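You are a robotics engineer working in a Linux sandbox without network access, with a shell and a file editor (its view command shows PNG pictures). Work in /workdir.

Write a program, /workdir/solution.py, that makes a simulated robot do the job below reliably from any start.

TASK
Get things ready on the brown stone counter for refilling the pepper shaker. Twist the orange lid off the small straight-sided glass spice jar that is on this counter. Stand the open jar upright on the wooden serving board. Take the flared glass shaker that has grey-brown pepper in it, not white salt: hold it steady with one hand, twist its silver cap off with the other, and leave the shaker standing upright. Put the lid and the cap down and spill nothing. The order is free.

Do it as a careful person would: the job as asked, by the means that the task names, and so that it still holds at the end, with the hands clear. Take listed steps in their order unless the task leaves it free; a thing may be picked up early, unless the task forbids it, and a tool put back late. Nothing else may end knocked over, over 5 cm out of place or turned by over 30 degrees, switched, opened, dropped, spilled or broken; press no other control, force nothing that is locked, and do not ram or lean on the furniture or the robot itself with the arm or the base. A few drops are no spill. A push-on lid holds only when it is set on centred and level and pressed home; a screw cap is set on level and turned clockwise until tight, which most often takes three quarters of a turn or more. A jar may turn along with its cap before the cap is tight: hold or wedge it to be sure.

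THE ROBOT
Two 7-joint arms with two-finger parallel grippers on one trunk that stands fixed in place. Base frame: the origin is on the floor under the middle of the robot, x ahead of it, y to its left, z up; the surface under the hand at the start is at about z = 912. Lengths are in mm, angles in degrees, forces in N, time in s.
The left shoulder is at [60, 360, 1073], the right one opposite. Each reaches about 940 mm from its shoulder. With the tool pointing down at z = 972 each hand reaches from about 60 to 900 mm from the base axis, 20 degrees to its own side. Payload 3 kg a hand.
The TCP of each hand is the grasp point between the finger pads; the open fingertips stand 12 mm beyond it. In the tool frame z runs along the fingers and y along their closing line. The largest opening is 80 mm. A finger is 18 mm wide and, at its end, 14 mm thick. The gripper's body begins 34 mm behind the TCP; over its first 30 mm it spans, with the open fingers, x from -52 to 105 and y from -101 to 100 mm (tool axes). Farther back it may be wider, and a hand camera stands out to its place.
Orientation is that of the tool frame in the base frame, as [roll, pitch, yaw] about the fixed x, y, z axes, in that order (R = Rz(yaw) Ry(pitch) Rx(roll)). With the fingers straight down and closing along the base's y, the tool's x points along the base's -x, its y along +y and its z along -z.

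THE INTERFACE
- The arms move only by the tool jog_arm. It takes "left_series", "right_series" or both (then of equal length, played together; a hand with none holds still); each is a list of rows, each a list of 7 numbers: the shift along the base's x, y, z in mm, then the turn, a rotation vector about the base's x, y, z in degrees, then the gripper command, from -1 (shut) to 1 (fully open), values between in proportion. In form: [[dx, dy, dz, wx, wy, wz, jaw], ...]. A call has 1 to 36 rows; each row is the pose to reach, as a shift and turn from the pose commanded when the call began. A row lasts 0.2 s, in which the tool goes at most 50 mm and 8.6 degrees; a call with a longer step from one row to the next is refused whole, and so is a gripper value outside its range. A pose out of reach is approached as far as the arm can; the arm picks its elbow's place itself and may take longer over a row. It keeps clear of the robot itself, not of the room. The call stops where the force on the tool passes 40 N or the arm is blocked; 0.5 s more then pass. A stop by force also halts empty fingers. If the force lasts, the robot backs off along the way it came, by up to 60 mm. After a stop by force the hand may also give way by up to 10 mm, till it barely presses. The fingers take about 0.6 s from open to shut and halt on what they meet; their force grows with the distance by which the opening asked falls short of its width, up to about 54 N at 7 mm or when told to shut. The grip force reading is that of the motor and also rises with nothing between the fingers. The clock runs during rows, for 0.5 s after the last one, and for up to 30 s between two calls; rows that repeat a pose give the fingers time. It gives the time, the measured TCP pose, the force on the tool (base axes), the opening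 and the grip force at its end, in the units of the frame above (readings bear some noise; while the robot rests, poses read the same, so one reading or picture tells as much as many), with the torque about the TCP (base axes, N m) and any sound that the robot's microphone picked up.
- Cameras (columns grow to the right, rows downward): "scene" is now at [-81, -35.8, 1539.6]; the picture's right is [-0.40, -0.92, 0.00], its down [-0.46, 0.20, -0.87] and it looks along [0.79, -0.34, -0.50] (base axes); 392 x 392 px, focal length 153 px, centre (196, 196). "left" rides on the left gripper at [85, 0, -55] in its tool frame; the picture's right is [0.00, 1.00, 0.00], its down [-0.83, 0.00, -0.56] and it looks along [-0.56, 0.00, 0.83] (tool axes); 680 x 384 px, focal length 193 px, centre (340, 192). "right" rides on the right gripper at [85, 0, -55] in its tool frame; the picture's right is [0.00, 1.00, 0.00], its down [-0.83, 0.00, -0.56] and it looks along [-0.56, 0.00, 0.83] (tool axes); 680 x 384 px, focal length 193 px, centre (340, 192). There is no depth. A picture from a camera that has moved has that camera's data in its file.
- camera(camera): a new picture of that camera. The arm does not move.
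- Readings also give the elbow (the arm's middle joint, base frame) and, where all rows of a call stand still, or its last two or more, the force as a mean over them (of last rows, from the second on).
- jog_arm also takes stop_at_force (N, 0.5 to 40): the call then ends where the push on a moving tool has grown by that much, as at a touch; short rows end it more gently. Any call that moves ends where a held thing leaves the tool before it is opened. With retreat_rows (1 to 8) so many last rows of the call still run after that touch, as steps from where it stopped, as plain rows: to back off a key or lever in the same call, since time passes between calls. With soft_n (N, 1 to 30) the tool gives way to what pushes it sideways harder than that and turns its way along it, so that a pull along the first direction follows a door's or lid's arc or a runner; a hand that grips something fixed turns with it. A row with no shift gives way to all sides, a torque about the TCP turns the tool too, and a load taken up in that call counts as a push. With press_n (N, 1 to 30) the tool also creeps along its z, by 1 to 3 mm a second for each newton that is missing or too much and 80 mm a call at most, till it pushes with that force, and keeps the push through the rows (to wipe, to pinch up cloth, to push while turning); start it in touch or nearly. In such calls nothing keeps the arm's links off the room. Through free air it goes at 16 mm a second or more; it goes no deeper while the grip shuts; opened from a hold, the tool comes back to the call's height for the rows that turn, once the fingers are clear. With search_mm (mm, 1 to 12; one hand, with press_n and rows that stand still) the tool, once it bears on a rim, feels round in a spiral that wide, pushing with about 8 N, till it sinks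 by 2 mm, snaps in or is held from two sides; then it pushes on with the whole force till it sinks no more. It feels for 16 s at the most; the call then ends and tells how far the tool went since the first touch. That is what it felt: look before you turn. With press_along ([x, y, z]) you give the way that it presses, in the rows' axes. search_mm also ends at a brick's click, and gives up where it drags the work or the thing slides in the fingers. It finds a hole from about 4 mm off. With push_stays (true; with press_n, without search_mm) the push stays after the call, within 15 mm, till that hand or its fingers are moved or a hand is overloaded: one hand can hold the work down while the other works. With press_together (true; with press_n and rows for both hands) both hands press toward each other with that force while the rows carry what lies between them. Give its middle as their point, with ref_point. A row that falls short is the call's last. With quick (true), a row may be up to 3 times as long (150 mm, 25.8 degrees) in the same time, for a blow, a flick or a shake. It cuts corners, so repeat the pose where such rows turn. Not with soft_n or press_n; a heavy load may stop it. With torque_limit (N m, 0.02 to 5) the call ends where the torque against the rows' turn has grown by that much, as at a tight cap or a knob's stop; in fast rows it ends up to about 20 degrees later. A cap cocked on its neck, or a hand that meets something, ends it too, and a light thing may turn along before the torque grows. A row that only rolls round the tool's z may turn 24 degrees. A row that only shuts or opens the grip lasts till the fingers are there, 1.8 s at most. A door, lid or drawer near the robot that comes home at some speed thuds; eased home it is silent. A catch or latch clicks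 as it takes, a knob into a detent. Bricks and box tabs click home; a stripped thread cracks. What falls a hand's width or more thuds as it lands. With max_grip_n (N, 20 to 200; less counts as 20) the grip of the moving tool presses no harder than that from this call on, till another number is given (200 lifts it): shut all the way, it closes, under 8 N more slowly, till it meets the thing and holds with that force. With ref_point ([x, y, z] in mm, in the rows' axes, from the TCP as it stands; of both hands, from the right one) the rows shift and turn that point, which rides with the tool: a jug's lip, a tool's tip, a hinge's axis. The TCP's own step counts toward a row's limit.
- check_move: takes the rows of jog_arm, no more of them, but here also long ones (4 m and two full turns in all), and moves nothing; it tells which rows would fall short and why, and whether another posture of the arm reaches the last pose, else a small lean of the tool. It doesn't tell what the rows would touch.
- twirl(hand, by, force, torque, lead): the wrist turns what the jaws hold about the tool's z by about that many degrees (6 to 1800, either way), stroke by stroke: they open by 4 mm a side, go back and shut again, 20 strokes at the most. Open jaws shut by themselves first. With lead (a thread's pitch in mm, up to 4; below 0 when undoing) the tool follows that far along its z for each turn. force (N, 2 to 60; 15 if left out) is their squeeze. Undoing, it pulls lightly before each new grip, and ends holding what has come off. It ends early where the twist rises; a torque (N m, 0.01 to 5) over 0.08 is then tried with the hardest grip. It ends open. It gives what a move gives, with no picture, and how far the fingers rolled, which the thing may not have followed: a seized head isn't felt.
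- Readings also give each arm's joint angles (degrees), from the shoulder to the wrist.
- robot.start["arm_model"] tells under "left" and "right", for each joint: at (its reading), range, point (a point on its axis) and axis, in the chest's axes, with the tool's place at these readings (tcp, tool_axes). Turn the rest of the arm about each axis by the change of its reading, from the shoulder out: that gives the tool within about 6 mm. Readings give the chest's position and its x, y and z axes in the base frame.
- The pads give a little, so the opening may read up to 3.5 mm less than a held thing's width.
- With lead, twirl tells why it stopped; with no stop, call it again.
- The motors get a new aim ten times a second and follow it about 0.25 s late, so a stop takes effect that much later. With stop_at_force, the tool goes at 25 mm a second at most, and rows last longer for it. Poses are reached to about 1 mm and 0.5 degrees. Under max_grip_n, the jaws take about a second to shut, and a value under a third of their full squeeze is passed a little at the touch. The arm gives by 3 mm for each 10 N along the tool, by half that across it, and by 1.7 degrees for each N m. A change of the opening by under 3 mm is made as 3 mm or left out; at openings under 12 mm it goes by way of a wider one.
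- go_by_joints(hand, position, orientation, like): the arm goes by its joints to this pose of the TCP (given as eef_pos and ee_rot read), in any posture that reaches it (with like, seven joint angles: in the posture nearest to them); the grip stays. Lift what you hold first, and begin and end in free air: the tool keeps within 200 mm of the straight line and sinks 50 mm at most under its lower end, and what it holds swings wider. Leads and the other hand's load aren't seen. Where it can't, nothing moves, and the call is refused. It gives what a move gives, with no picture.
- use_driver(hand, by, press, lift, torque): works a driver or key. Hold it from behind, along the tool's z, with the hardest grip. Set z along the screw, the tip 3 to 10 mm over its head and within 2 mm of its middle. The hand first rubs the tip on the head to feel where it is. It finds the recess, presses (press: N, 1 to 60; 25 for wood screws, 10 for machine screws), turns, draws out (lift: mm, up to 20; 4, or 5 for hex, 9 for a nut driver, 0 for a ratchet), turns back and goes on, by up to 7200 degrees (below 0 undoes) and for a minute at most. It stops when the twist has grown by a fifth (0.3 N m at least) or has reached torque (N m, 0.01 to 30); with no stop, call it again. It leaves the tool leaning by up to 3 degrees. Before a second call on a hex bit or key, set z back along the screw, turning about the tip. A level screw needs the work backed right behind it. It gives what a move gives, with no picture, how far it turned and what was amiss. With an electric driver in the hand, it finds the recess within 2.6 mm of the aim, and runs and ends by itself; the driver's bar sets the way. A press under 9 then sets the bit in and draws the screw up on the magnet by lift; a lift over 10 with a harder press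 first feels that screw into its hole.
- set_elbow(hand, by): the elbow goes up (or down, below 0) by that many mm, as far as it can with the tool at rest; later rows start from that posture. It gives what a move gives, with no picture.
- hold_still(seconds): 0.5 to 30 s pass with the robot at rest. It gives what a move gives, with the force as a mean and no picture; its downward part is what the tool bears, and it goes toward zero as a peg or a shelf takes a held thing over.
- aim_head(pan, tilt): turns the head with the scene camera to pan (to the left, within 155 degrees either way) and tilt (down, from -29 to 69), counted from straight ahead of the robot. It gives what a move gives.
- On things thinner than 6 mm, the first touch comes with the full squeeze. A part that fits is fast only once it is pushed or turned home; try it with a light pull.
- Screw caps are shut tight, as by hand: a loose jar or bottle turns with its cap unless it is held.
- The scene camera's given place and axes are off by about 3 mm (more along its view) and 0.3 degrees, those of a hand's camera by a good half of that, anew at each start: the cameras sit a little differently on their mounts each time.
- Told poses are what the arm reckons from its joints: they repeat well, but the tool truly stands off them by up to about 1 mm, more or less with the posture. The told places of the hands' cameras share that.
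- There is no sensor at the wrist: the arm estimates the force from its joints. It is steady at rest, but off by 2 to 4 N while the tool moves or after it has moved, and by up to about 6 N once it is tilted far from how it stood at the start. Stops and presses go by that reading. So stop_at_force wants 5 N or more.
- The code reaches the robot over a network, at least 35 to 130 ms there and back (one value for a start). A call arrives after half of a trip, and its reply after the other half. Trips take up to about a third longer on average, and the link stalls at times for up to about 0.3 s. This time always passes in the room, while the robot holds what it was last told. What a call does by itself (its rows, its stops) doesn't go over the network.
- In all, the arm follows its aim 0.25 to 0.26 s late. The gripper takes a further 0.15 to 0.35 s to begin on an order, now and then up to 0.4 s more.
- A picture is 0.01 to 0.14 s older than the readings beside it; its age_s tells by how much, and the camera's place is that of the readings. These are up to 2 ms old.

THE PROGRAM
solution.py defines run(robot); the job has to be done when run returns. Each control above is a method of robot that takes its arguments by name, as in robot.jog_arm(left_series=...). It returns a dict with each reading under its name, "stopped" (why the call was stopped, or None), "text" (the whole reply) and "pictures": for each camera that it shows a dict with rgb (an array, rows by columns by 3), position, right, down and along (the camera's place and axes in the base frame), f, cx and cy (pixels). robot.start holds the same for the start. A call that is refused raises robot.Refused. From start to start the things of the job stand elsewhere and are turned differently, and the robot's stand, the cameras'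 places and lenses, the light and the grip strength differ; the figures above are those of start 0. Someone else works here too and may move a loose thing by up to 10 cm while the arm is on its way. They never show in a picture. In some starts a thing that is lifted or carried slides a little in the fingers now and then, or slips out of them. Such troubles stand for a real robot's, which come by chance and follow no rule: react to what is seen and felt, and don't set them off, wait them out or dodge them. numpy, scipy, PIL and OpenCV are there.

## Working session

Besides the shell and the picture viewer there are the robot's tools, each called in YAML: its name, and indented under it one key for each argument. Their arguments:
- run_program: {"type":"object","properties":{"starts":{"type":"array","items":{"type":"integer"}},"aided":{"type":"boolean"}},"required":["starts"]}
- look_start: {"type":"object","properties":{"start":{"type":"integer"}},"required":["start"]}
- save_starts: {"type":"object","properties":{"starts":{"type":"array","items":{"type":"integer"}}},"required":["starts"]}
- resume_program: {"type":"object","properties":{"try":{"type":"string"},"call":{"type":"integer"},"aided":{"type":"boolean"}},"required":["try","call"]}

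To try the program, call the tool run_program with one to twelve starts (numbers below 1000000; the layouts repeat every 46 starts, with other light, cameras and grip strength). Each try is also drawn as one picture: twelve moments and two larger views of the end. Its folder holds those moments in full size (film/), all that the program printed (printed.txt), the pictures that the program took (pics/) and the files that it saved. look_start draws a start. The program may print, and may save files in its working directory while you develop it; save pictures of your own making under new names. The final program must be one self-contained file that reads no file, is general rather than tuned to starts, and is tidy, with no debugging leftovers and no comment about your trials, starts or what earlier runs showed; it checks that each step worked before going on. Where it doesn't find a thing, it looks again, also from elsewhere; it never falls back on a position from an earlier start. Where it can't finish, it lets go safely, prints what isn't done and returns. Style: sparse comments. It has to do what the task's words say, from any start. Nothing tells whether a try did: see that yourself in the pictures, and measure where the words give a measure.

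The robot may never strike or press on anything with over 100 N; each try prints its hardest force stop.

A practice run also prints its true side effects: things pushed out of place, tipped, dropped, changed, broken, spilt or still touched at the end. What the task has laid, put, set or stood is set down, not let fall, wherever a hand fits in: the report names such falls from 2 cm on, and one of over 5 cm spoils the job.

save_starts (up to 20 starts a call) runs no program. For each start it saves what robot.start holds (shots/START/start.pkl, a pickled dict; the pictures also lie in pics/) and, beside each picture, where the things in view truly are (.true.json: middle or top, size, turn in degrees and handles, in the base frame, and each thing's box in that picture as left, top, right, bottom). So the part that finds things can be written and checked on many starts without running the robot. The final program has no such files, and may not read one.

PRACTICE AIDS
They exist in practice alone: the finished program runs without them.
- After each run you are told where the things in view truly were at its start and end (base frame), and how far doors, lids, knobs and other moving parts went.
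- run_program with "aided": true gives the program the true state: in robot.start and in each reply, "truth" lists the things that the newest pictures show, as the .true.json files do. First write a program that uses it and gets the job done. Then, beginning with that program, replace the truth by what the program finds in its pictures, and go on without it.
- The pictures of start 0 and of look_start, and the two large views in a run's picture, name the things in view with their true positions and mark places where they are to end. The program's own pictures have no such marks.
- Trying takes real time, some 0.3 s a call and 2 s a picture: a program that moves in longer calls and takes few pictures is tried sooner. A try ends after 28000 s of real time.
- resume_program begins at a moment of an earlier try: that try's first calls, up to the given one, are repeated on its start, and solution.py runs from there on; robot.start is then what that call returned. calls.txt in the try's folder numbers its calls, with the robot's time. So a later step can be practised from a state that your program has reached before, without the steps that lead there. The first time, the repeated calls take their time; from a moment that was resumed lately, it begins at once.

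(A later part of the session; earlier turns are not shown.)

```bash
cd /workdir/dev; cat p1.py
```

```text
"""Open the spice jar and the pepper shaker.

The right hand's camera maps the counter by stereo. The right hand brings each vessel to the counter's
front edge, where the left hand holds it while the top is unscrewed and laid down; then the right hand
stands it in its place. Everything is carried just above the surface, so that a slip does little harm.
"""
from collections import Counter
from dataclasses import dataclass

import cv2
import numpy as np
from scipy import ndimage
from scipy.sparse import csgraph, csr_matrix
from scipy.spatial.transform import Rotation

COUNTER = 912.0
BOARD = COUNTER + 20
BOARD_SIZE = np.array([290.0, 162.0])
CELL = 5.0
ORIGIN = np.array([150.0, -950.0, COUNTER])
SHAPE = (180, 230, 100)
GRID = ORIGIN[:2] + CELL * np.moveaxis(np.indices(SHAPE[:2]), 0, -1)
UP = np.array([0.0, 0.0, 1.0])


@dataclass(frozen=True)
class Thing:
    """Sizes in mm. It is gripped `grip` above its foot, where it is `width` wide."""
    name: str
    top: str
    radius: float
    height: float
    grip: float
    width: float


@dataclass(frozen=True)
class Vessel:
    shut: Thing
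    open: Thing
    cover: Thing
    barrel: float


JAR = Vessel(Thing("spice jar", "orange", 21.5, 103.0, 80.0, 42.0),
             Thing("open spice jar", "mouth", 21.5, 100.0, 74.0, 42.0),
             Thing("lid", "orange", 19.0, 18.0, 15.5, 38.0), 42.0)
SHAKER = Vessel(Thing("pepper shaker", "holes", 28.5, 102.4, 98.0, 40.5),
                Thing("open pepper shaker", "mouth", 28.5, 100.0, 92.0, 33.3),
                Thing("cap", "holes", 20.5, 15.0, 12.5, 40.5), 55.4)
SHUT, COVERS = {JAR.shut: JAR, SHAKER.shut: SHAKER}, (JAR.cover, SHAKER.cover)


class Trouble(Exception):
    pass


def at_height(xy, z):
    xy = np.asarray(xy, float)[..., :2]
    return np.concatenate([xy, np.broadcast_to(z, xy.shape[:-1])[..., None]], -1)


def ring(radius, count):
    angles = np.arange(count) * 2 * np.pi / count
    return radius * np.stack([np.cos(angles), np.sin(angles), 0 * angles], -1)


def length(v):
    return np.linalg.norm(v, axis=-1)


def blur(image, sigma):
    return cv2.GaussianBlur(image.astype(np.float32), (0, 0), sigma)


# Pictures

def unblocked():
    """Pixels of a hand camera that the open gripper leaves free."""
    mask = np.ones((384, 680), np.uint8)
    mask[332:] = 0
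    finger = np.array([(222, 234), (276, 234), (276, 298), (228, 340), (116, 340)])
    cv2.fillPoly(mask, [finger, finger * [-1, 1] + [680, 0]], 0)
    return mask


UNBLOCKED = unblocked()


@dataclass
class View:
    image: np.ndarray
    position: np.ndarray
    axes: np.ndarray
    lens: np.ndarray

    @classmethod
    def of(cls, picture, shift=0.0):
        u, _, vt = np.linalg.svd([picture[k] for k in ("right", "down", "along")])
        lens = [[picture["f"], 0, picture["cx"] - 0.5], [0, picture["f"], picture["cy"] - 0.5], [0, 0, 1]]
        return cls(np.asarray(picture["rgb"], np.uint8), np.add(picture["position"], shift), u @ vt, np.array(lens))

    def project(self, points):
        q = (points - self.position) @ (self.lens @ self.axes).T
        return q[..., :2] / np.maximum(q[..., 2:], 1e-3), q[..., 2]

    def rays(self, pixels):
        return at_height(pixels, 1.0) @ np.linalg.inv(self.lens @ self.axes).T

    def colours(self, points):
        """Colours at a 2D array of points; NaN where the picture doesn't show them."""
        pixels = np.clip(self.project(points)[0], -9, 999).astype(np.float32)
        rgb = cv2.remap(self.image.astype(np.float32), pixels, None, cv2.INTER_LINEAR, borderMode=cv2.BORDER_REPLICATE)
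        rgb[cv2.remap(UNBLOCKED, pixels, None, cv2.INTER_NEAREST) == 0] = np.nan
        return rgb


def crossing(origins, directions):
    """The point nearest to all of these lines."""
    across = [np.eye(3) - np.outer(d, d) / (d @ d) for d in directions]
    return np.linalg.solve(sum(across), sum(m @ o for m, o in zip(across, origins)))


def mount_error(view, tcp, axes):
    """How far the camera sits from its told place (tool axes), by the corners of the open finger pads."""
    grey = blur(view.image.mean(2), 0.8)
    tried = np.mgrid[218:246:0.125, 260:284:0.125].reshape(2, -1).T
    corners, rays = [], []
    for side in (-1, 1):
        def brightness(q):
            return ndimage.map_coordinates(grey, [q[..., 1] - 0.5, 339.5 + side * (340 - q[..., 0])], order=1)

        score = 0
        for edge in np.array([(11.6, -26.5), (11.2, 20.2)]):
            line = tried[:, None] + np.linspace(0.15, 0.9, 12)[:, None] * edge
            step = 1.2 * np.array([abs(edge[1]), -edge[0] * np.sign(edge[1])]) / length(edge)
            score = score + np.sqrt(np.maximum((brightness(line - step) - brightness(line + step)).mean(1), 0))
        u, v = tried[score.argmax()]
        corners.append(tcp + axes @ [11.1, 47.0 * side, -7.1])
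        rays.append(view.rays([339.5 + side * (340 - u), v - 0.5]))
    error = axes.T @ (crossing(corners, rays) - view.position)
    return error if length(error) < 9 else np.zeros(3)


def depth_view(a, b, span=112):
    """Depths from two pictures taken side by side."""
    if (b.position - a.position) @ a.axes[0] < 0:
        a, b = b, a
    base = b.position - a.position
    down = np.cross(a.axes[2], base)
    axes = np.array([v / length(v) for v in (base, down, np.cross(base, down))])
    images, masks = [], []
    for view in (a, b):
        warp = a.lens @ axes @ np.linalg.inv(view.lens @ view.axes)
        image = cv2.warpPerspective(view.image, warp, (680, 384), borderMode=cv2.BORDER_REPLICATE)
        images.append(cv2.copyMakeBorder(image, 0, 0, span, 0, cv2.BORDER_CONSTANT))
        masks.append(cv2.warpPerspective(UNBLOCKED, warp, (680, 384), flags=cv2.INTER_NEAREST) > 0)
    matcher = cv2.StereoSGBM_create(0, span, 5, P1=600, P2=2400, disp12MaxDiff=1, uniquenessRatio=10,
                                    speckleWindowSize=40, speckleRange=1, mode=cv2.STEREO_SGBM_MODE_SGBM_3WAY)
    shift = matcher.compute(*images)[:, span:] / 16
    rows, columns = np.indices(shift.shape)
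    partner = np.round(columns - shift).astype(int)
    good = (shift > 1) & (partner >= 0) & masks[0] & masks[1][rows, partner.clip(0, 679)]
    return View(np.where(good, a.lens[0, 0] * length(base) / np.maximum(shift, 1), np.nan), a.position, axes, a.lens)


def cloud(sweeps):
    """Points above the floor on which several picture pairs agree."""
    depths = [depth_view(a, b) for sweep in sweeps for a, b in zip(sweep, sweep[1:])]
    pixels = np.moveaxis(np.indices((680, 384)), 0, -1)[::2, ::2]
    points = np.concatenate([(d.position + d.rays(pixels) * d.image.T[::2, ::2, None]).reshape(-1, 3) for d in depths])
    low = ORIGIN - [0, 0, 12]
    points = points[((points > low) & (points < low + CELL * (np.array(SHAPE) - 1))).all(1)]
    cubes = np.ravel_multi_index(((points - low) // 3).astype(int).T, (500,) * 3)
    points = points[np.unique(cubes, return_index=True)[1]]
    agree, beyond = np.zeros((2, len(points)))
    for d in depths:
        uv, z = d.project(points)
        seen = np.flatnonzero(((uv > 0) & (uv < [679, 383])).all(1))
        u, v = np.round(uv[seen]).astype(int).T
        gap = (d.image[v, u] - z[seen]) / (4 + z[seen] ** 2 / 25000)
        agree[seen] += abs(gap) < 1
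        beyond[seen] += gap > 1
    return points[(agree >= 2) & (agree > 0.6 * beyond)]


def cell_of(points):
    index = np.round((points - ORIGIN[:points.shape[-1]]) / CELL).astype(int)
    return tuple(index[..., k].clip(0, SHAPE[k] - 1) for k in range(points.shape[-1]))


def height_map(sweeps):
    points, heights = cloud(sweeps), np.zeros(SHAPE[:2])
    np.maximum.at(heights, cell_of(points[:, :2]), points[:, 2])
    return ndimage.grey_opening(heights, 2)


def consensus(views, points):
    """The median of what the pictures show at these points."""
    stack = np.sort([view.colours(points) for view in views], 0)
    count = np.isfinite(stack).sum(0, keepdims=True)
    return np.nan_to_num(np.take_along_axis(stack, np.maximum(count - 1, 0) // 2, 0)[0])


def square(half, step):
    count = round(half / step)
    return step * np.moveaxis(np.indices((2 * count + 1,) * 2) - count, 0, -1)


def likeness(feature, models):
    """The correlation with the best of the models, at each place."""
    return np.max([cv2.matchTemplate(feature, m.astype(np.float32), cv2.TM_CCOEFF_NORMED) for m in models], 0)


def orangeness(rgb, stone):
    """How orange a colour is, with the stone's colour taking out the camera's cast."""
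    r, g, b = np.moveaxis(rgb / stone + 0.1, -1, 0)
    return (r + g - 2 * b) / (r + g + b)


def inset(mask):
    return CELL * (ndimage.distance_transform_edt(mask) - 0.5)


def board_outline(wood):
    """The rectangle of the board's size that fits the wood best."""
    def depth(offsets, angle):
        c, s = np.cos(angle), np.sin(angle)
        return (BOARD_SIZE / 2 - abs(offsets @ [[c, -s], [s, c]])).min(-1)

    def fit(angle):
        inside = depth(square(185, CELL), angle)
        model = (inside / CELL * 2).clip(-1, 1) * (inside > -20)
        return cv2.filter2D(np.float32(wood), -1, model, borderType=cv2.BORDER_CONSTANT)

    angles = np.radians(np.arange(0, 180, 1.5))
    scores = np.array([fit(angle) for angle in angles])
    if scores.max() < 0.3 * BOARD_SIZE.prod() / CELL ** 2:
        raise Trouble("the serving board isn't to be found")
    turn, *middle = np.unravel_index(scores.argmax(), scores.shape)
    return depth(GRID - GRID[tuple(middle)], angles[turn]) > 0


def inner_corner(heights):
    """Where the counter's front edge meets its wing on the right."""
    covered = ndimage.binary_opening(heights > 0, iterations=2)
    front = np.median(GRID[covered.argmax(0), 0, 0][abs(GRID[0, :, 1] + 250) < 190]) + CELL / 2
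    wing = covered[abs(GRID[:, 0, 0] - front + 35) < 15] & (GRID[0, :, 1] < -300)
    return np.array([front, np.median([GRID[0, row, 1].max(initial=-950) for row in wing])])


def wooden(rgb, stone):
    r, _, b = np.moveaxis(rgb / stone + 0.05, -1, 0)
    return r > 1.45 * b


class Scene:
    """What stands on the counter. `plank` is the board's outline, `wood` the part of it that is bare."""

    def __init__(self, views, heights):
        self.views, self.heights = views, heights
        level = ndimage.binary_closing((heights > 0) & (heights < COUNTER + 16))
        low, high = self.plan(COUNTER), self.plan(BOARD)
        self.colour = np.median(low[level & (abs(GRID[..., 1] + 300) < 250)], 0)
        wood = ndimage.binary_opening(wooden(low, self.colour) & wooden(high, self.colour))
        self.plank = board_outline(wood)
        self.wood = wood & self.plank

    def plan(self, z):
        fine = consensus(self.views, at_height(cv2.resize(GRID, None, fx=2, fy=2), z))
        return cv2.resize(fine, SHAPE[1::-1], interpolation=cv2.INTER_AREA)

    def level(self, point):
        return BOARD if self.plank[cell_of(point[:2])] else COUNTER

    def uprights(self):
        """Tops of the slim things that stand about as tall as a jar."""
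        heights = self.heights
        peak = ndimage.median_filter(heights, 5)
        around = length(square(50, CELL))
        drop = peak - ndimage.percentile_filter(heights, 65, footprint=abs(around - 46) < 4)
        labels, count = ndimage.label((abs(peak - COUNTER - 108) < 26) & (drop > 45))
        tops = []
        for k in range(1, count + 1):
            top = (labels == k) & (peak > peak[labels == k].max() - 10)
            if top.sum() >= 12:
                tops.append(at_height(GRID[top].mean(0), np.median(peak[top])))
        return tops

    def humps(self):
        """Middles of the things on the counter that are about as large as a lid."""
        labels, count = ndimage.label(ndimage.binary_opening(self.heights > COUNTER + 13, iterations=2))
        blobs = [labels == k for k in range(1, count + 1)]
        return [GRID[b].mean(0) for b in blobs if 25 < b.sum() < 150 and self.heights[b].max() < COUNTER + 55]

    def best_views(self, top, point, slant=0.0):
        """The nearest pictures that show a point of an upright thing, at least so much from the side."""
        def cost(view):
            way = view.position - top
            sight = top + np.linspace(0.15, 1, 60)[:, None] * way
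            hidden = (tall[cell_of(sight[:, :2])] > sight[:, 2]).any() or length(way[:2]) < slant * way[2]
            return length(way) + 300 * hidden + 999 * np.isnan(view.colours(point[None, None])).any()

        tall = ndimage.maximum_filter(self.heights, 7)
        return sorted(self.views, key=cost)[:11]

    def identify(self, top):
        """Which shut vessel the upright thing is, if any, and how round its top looks."""
        def colour(point, slant):
            return np.median(consensus(self.best_views(top, point, slant), (point + ring(8, 12))[None])[0], 0)

        grey = np.log(consensus(self.best_views(top, top), top + at_height(square(38, 1), 0.0)).mean(2) + 10)
        roundness = likeness(blur(grey, 1), [blur(length(square(28, 1)) < 20, 1.5)]).max()
        if orangeness(colour(top, 0.0), self.colour) > 0.3:
            return JAR.shut, roundness
        peppery = 0.8 < (colour(top - 78 * UP, 0.4) / self.colour).mean() < 2.0
        return SHAKER.shut if peppery and roundness > 0.55 else None, roundness

    def standing(self, thing):
        return [at_height(top, self.level(top) + thing.height) for top in self.uprights()]

    def find(self, thing):
        """The top of a shut vessel, or None."""
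        tops = self.standing(thing)
        found = [(roundness, k) for k, (kind, roundness) in enumerate(map(self.identify, tops)) if kind is thing]
        return tops[max(found)[1]] if found else None

    def candidates(self, thing, last):
        """Tops of what may be a cover or an open vessel. Stereo can miss clear glass, so its rim is sought too."""
        if thing in COVERS:
            return [at_height(spot, COUNTER + thing.height) for spot in self.humps()]
        tops = self.standing(thing)
        for level in (COUNTER, BOARD):
            top, score = locate(self.views, thing, at_height(last, level + thing.height), self.colour, 125)
            if score > 0.4 and self.level(top) == level:
                tops.append(top)
        return tops


def locate(views, thing, guess, stone, reach):
    """The middle of a thing's top on the level of the guess, and how well it matches."""
    step, half = 0.4 if reach < 50 else 0.8, {"orange": 42, "holes": 24, "mouth": 19.2}[thing.top]
    spots = square(half, step)
    points = guess + at_height(square(half + reach, step), 0.0)
    total = count = 0
    for view in views:
        rgb = view.colours(points)
        total, count = total + np.nan_to_num(rgb), count + np.isfinite(rgb[..., :1])
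    if not count[len(count) // 2, len(count) // 2]:
        return guess, 0.0
    nearest = tuple(ndimage.distance_transform_edt(count[..., 0] == 0, return_distances=False, return_indices=True))
    rgb = total[nearest] / count[nearest]
    grey = np.log(rgb.mean(2) + 10)

    def detail(image):
        return blur(image, 1.7) - blur(image, 6)

    def orientation(vectors, floor):
        doubled = (vectors @ [1, 1j]) ** 2 / (length(vectors) ** 2 + floor ** 2 + 1e-12)
        return np.dstack([doubled.real, doubled.imag]).astype(np.float32)

    def rim(radius):
        slopes = np.dstack(np.gradient(blur(grey, 0.6 / step)))
        model = orientation(spots, 0) * np.exp(-((length(spots) - radius) / 1.8) ** 2)[..., None]
        return likeness(orientation(slopes, 2 * np.median(length(slopes))), [model])

    if thing.top == "orange":
        feature = detail(np.maximum(rgb / stone @ [1, 1, -2], 0) + 0.01 * grey)
        sight = views[0].position - guess
        shares = [depth / (sight[2] + depth) for depth in np.linspace(1, 17.5, 7)]
        discs = [((19 * (1 - s) - length(spots - s * sight[:2])) / step + 0.5).clip(0, 1) for s in shares]
        scores = likeness(feature, [detail(np.max(discs, 0))])
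    elif thing.top == "holes":
        inner = (slice(round(11.6 / step), -round(11.6 / step)),) * 2
        patterns = [[(0, 0), *ring(8.7, 72)[first::12, :2]] for first in range(12)]
        models = [detail(sum(length(spots[inner] - hole) < 1.3 for hole in pattern)) for pattern in patterns]
        scores = (likeness(detail(-grey)[inner], models) + rim(20.3)) / 2
    else:
        scores = rim(15.6)
    best = np.array(np.unravel_index(scores.argmax(), scores.shape))
    return guess + at_height(step * (best - len(scores) // 2), 0.0), float(scores.max())
```

```bash
cd /workdir/dev; cat p2.py
```

```text
# Planning. A pose is x, y, z, yaw, tilt; the last two count from the hand's usual orientation.

POINTING_DOWN = np.diag([-1.0, 1.0, -1.0])
POINTING_RIGHT = np.array([[0.0, 1.0, 0.0], [0.0, 0.0, -1.0], [-1.0, 0.0, 0.0]])
RIGHT_SHOULDER = np.array([60.0, -360.0, 1073.0])
CABINET_BOTTOM = COUNTER + 475
STOVE = 485.0
MARGIN = 28.0
HOVER_HEIGHT = COUNTER + 148
SURVEY_HEIGHT = COUNTER + 318
HAND_LEVELS = np.array([HOVER_HEIGHT, COUNTER + 175, COUNTER + 240, SURVEY_HEIGHT])
FOOT_LEVELS = COUNTER + np.array([7.0, 32.0, 66.0, 112.0])


def pose_at(point, yaw=0.0, tilt=0.0):
    return np.array([*point, yaw, tilt], float)


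def at_level(poses, z):
    return poses + (z - poses[..., 2])[..., None] * [0, 0, 1, 0, 0]


def raised(poses, by):
    return at_level(poses, poses[..., 2] + by)


def between(a, b, count):
    return a[..., None, :] + (b - a)[..., None, :] * (np.arange(count)[:, None] + 0.5) / count


def span(a, b):
    return length((b - a) * [1, 1, 1, 1.5, 3])


def azimuth(points):
    return np.degrees(np.arctan2(points[..., 1] - RIGHT_SHOULDER[1], points[..., 0] - RIGHT_SHOULDER[0]))


def turning(poses):
    (cy, ct), (sy, st) = (np.moveaxis(f(np.radians(poses[..., 3:])), -1, 0) for f in (np.cos, np.sin))
    return np.stack([cy * ct, -sy, cy * st, sy * ct, cy, sy * st, -st, 0 * st, ct], -1).reshape(st.shape + (3, 3))


def hand_balls(opening):
    """The gripper, its camera and the wrist as balls (x, y, z, radius) in tool axes."""
    balls = [(0, y, z, 23) for y in range(-84, 85, 28) for z in (-55, -92)]
    balls += [(-38, 0, -64, 21), (95, 0, -66, 23), (60, 0, -84, 12), (0, -70, -138, 27)]
    balls += [(0, 0, z, 46) for z in (-150, -200, -250)]
    balls += [(0, side * (opening / 2 + out), z, r)
              for side in (-1, 1) for out, z, r in ((7, 3, 10), (10, -12, 11), (15, -27, 14))]
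    return np.array(balls, float)


def placed(balls, poses, usual):
    return poses[..., None, :3] + balls[:, :3] @ np.swapaxes(turning(poses) @ usual, -1, -2)


def forearm(poses):
    """Middles of 52 mm balls along the right forearm, with the elbow up."""
    along = -turning(poses)[..., 2]
    flange = poses[..., :3] - 207 * along
    back = at_height(RIGHT_SHOULDER - flange, 0.0)
    back /= length(back)[..., None] + 1e-9
    offset = back - along * (back * along).sum(-1, keepdims=True)
    wrist = flange + 88 * offset / (length(offset)[..., None] + 1e-9)
    far = length(RIGHT_SHOULDER - wrist)[..., None]
    bend = np.arccos(((393 ** 2 + far ** 2 - 327 ** 2) / (2 * 393 * far)).clip(-1, 1))
    slope = np.arcsin((RIGHT_SHOULDER - wrist)[..., 2:] / far) + 0.8 * bend
    rising, side = back * np.cos(slope) + UP * np.sin(slope), np.cross(back, UP)
    return np.stack([wrist + up * rising + out * side for up in (0, 70, 140) for out in (0, 70)], -2)


def reserve(poses, wrists):
    """How far the right arm stays inside its reach and its joints' ranges, scaled like a gap."""
    twist = poses[..., 3] - azimuth(poses)
    near, far = length(poses[..., :2] - RIGHT_SHOULDER[:2]), length(wrists - RIGHT_SHOULDER)
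    return 2 * np.min([twist + 98, 152 - twist, near - 228, 698 - far], 0)


def distance_to(mask):
    return cv2.distanceTransform(np.uint8(~mask), cv2.DIST_L2, 0)


class Space:
    """Distances to whatever stands on the counter or hangs above it."""

    def __init__(self, heights, scene, corner):
        x, y = np.moveaxis(GRID - corner, -1, 0)
        cabinets = (x > 348) | (x - y > 392) | (y < -335) | (np.hypot(x - 305, y + 55) < 48)
        flat = np.array([distance_to((heights > max(z, COUNTER + 16)) | (cabinets & (z >= CABINET_BOTTOM)))
                         for z in COUNTER + CELL * np.arange(SHAPE[2])]).clip(0, 20) ** 2
        squares = flat.copy()
        for k in range(1, 18):
            np.minimum(squares[k:], flat[:-k] + k * k, out=squares[k:])
            np.minimum(squares[:-k], flat[k:] + k * k, out=squares[:-k])
        self.distance = np.moveaxis(CELL * np.sqrt(squares), 0, -1)

        ground = np.where(heights > COUNTER + 16, heights, COUNTER)
        ground[scene.plank] = np.maximum(ground[scene.plank], BOARD)
        ground[(distance_to(scene.plank) < 4) & (ground > COUNTER) & (ground < BOARD + 14)] = BOARD
        doubtful = inset(scene.plank) > 12
        ground[doubtful] = np.maximum(ground[doubtful], BOARD + 28)
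        bare = scene.wood & (heights < BOARD + 28)
        ground[bare] = BOARD
        ground[((x < 0) & (y > 0)) | (y > STOVE)] = np.inf
        self.free = {COUNTER: inset((ground == COUNTER) & (heights > 0)), BOARD: inset(bare)}
        self.passage = np.dstack([inset(ground <= foot - 6) for foot in FOOT_LEVELS])
        self.landing = np.where(inset(scene.plank) > 15, BOARD, COUNTER)

    def at(self, points):
        return self.distance[cell_of(points)]

    def gaps(self, poses, opening, load=None):
        """Free room round each part of the right arm and its load."""
        balls, arm = hand_balls(opening), forearm(poses)
        gaps = [self.at(placed(balls, poses, POINTING_DOWN)) - balls[:, 3], self.at(arm) - 52,
                np.minimum(reserve(poses, arm[..., 0, :]), MARGIN)[..., None]]
        if load is not None:
            level = np.maximum(np.searchsorted(FOOT_LEVELS, poses[..., 2] - load.grip + 0.5) - 1, 0)
            gaps += 3 * [self.passage[(*cell_of(poses[..., :2]), level)][..., None] - load.radius + 10]
        return np.concatenate(gaps, -1)

    def room(self, poses, opening, load=None):
        return self.gaps(poses, opening, load).min(-1)

    def toll(self, poses, opening, load=None):
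        """The cost of a millimetre of way: it rises near things, and with how far a load could fall."""
        gaps = self.gaps(poses, opening, load)
        tight = np.maximum(MARGIN - gaps, 0)
        toll = 1 + (tight * tight * tight).sum(-1) / 300 + 2000 * (gaps.min(-1) < 4)
        if load is None:
            return toll
        fall = poses[..., 2] - load.grip - self.landing[cell_of(poses[..., :2])]
        return toll + (fall / (35 if load in COVERS else 14)) ** 2


class Roadmap:
    """The cheapest ways from a pose through a lattice of poses. A load stays upright."""

    def __init__(self, space, start, tilt, opening, load=None):
        self.space, self.hand = space, (opening, load)
        levels, step = (HAND_LEVELS, 20.0) if load is None else (FOOT_LEVELS + load.grip, 12.0)
        self.axes = [np.arange(270, 900, step), np.arange(-790, 0, step), levels,
                     np.arange(-90.0, 151, 15), np.unique(np.round([start[4], tilt], -1))]
        self.start = self.lifted(start)
        poses = np.stack(np.meshgrid(*self.axes, indexing="ij"), -1)
        tolls = np.array([space.toll(part, *self.hand) for part in poses]).ravel()
        index = np.arange(tolls.size, dtype=np.int32).reshape(poses.shape[:-1])
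        pairs = [(index[:-1, :-1], index[1:, 1:]), (index[:-1, 1:], index[1:, :-1])]
        pairs += [(np.delete(index, -1, axis), np.delete(index, 0, axis)) for axis in range(5)]
        self.poses = poses.reshape(-1, 5)
        prices = [span(self.poses[a], self.poses[b]) * (tolls[a] + tolls[b]) / 2 for a, b in pairs]
        a, b, prices = (np.concatenate(parts, None) for parts in (*zip(*pairs), prices))
        self.costs, self.before = csgraph.dijkstra(csr_matrix((prices, (a, b)), (tolls.size,) * 2), directed=False,
                                                   indices=self.node(self.start), return_predecessors=True)

    def lifted(self, poses):
        """A load travels on the next level above where it stands."""
        if self.hand[1] is None:
            return poses
        return at_level(poses, self.axes[2][np.searchsorted(self.axes[2][:-1], poses[..., 2] + 1)])

    def node(self, poses):
        nearest = [abs(poses[..., k, None] - axis).argmin(-1) for k, axis in enumerate(self.axes)]
        return np.ravel_multi_index(nearest, [len(axis) for axis in self.axes])

    def cost(self, goals):
        return self.costs[self.node(self.lifted(goals))]

    def price(self, a, b):
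        return span(a, b) * self.space.toll(between(a, b, 40), *self.hand).mean(-1)

    def way(self, goal):
        """The corners of the way to the goal, from the start on."""
        path = [self.lifted(goal)]
        node = self.node(path[0])
        while node >= 0:
            path.append(self.poses[node])
            node = self.before[node]
        path = np.array([self.start, *path[::-1]])
        totals = np.append(0, self.price(path[:-1], path[1:]).cumsum())
        kept = [0]
        while kept[-1] < len(path) - 1:
            k = kept[-1]
            worthwhile = self.price(path[k], path[k + 1:]) <= 1.02 * (totals[k + 1:] - totals[k]) + 1
            kept.append(k + 1 + np.flatnonzero(worthwhile).max())
        path = path[kept]
        least = min(3, self.space.room(path[[0, -1]], *self.hand).min() - 4)
        if self.space.room(between(path[:-1], path[1:], 60), *self.hand).min() < least:
            raise Trouble("there is no clear way for the hand")
        return path


# Moving

class Hand:
    def __init__(self, robot, side, usual, readings):
        self.robot, self.side, self.usual, self.readings = robot, side, usual, readings
        self.opening = 80.0
        self.settle()

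    def read(self, name):
        return np.array(self.readings[f"{self.side}_{name}"], float)

    def measured_axes(self):
        return Rotation.from_euler("xyz", self.read("ee_rot"), degrees=True).as_matrix()

    def settle(self):
        """Take the measured pose as the commanded one."""
        self.axes = self.measured_axes()
        turn = self.axes @ self.usual.T
        yaw, tilt = np.degrees(np.arctan2([-turn[0, 1], -turn[2, 0]], [turn[1, 1], turn[2, 2]]))
        self.pose = pose_at(self.read("eef_pos"), (yaw + 150) % 360 - 150, tilt)

    def play(self, poses, **options):
        """Run through poses, one a row; false if the hand was stopped or fell short."""
        while len(poses):
            count = min(36, 1 + int((abs(poses[1:, 3] - self.pose[3]) < 165).cumprod().sum()))
            part, poses = poses[:count], poses[count:]
            axes = turning(part) @ self.usual
            turns = Rotation.from_matrix(axes @ self.axes.T).as_rotvec(degrees=True)
            rows = np.c_[part[:, :3] - self.pose[:3], turns, np.full(count, self.opening / 40 - 1)]
            self.readings.update(self.robot.jog_arm(**{f"{self.side}_series": rows.tolist()}, **options))
            self.pose, self.axes = part[-1].copy(), axes[-1]
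            short = (length(self.read("eef_pos") - self.pose[:3]) > 9
                     or Rotation.from_matrix(self.measured_axes() @ self.axes.T).magnitude() > 0.1)
            if self.readings["stopped"] or short:
                self.settle()
                return False
            if self.side == "right" and self.elbow_swing() > 105:
                self.raise_elbow(300)
        return True

    def elbow_swing(self):
        """How far the right elbow stands out to the side, where the planner doesn't expect it."""
        hand, elbow = (self.read(name) - RIGHT_SHOULDER for name in ("eef_pos", "elbow"))
        return abs(np.cross(hand, elbow)[2]) / length(hand[:2])

    def raise_elbow(self, by):
        self.readings.update(self.robot.set_elbow(hand=self.side, by=by))

    def go(self, *goals, step=40.0, rest=0):
        """Ease from goal to goal, by at most `step` mm a row."""
        rows, here = [], self.pose
        for goal in goals:
            count = int(np.ceil(1.5 * max(length(goal[:3] - here[:3]) / step, length(goal[3:] - here[3:]) / 7.5, 0.1)))
            t = np.arange(1, count + 1)[:, None] / count
            rows += list(here + (goal - here) * t * t * (3 - 2 * t))
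            here = goal
        if not self.play(np.array(rows + rest * [here])):
            raise Trouble(f"the {self.side} hand was held up")

    def creep(self, goal, step=5.0, force=10.0):
        """Go slowly until something is touched; true if nothing was."""
        count = max(1, int(np.ceil(span(self.pose, goal) / step)))
        return self.play(np.linspace(self.pose, goal, count + 1)[1:], stop_at_force=force)

    def grip(self, opening):
        self.opening = opening
        self.play(np.array([self.pose] * 3))

    def loaded(self):
        return self.opening == 0 and self.read("width") > 10

    def holds(self, width, slack=3.0):
        return self.opening == 0 and abs(self.read("width") - width) < slack
```

```bash
cd /workdir/dev; cat p1.py p2.py p3.py > ../solution.py; cd ..; rm -f log.txt; python -c "import solution; print('ok')"; wc -l solution.py; awk 'length>120' solution.py | wc -l; grep -n "open(\|truth\|log.txt\|pickle" solution.py; python -m pyflakes solution.py 2>&1 | head; rm -rf __pycache__; ls; ls runs | sed 's/.*start//' | sort -n | uniq | tr '\n' ' '
```

```text
ok
1178 solution.py
0
python3.13: No module named pyflakes
dev
pics
runs
shots
solution.py
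start0
0 1 2 3 4 5 6 7 8 11 12 14 16 17 22 26 33 34 35 36 39 40 42 43 44 45 47 49 51 53 55 59 65 66 67 94 95 96 98 100 102 107 108 110 128 129 135 138 139 140 141 142 143 144 145 146 147 148 149 150 151 152 154 155 160 161 162 163 165 166 167 168 169 170 171 172 173 174 176 178 179 182 219 
```

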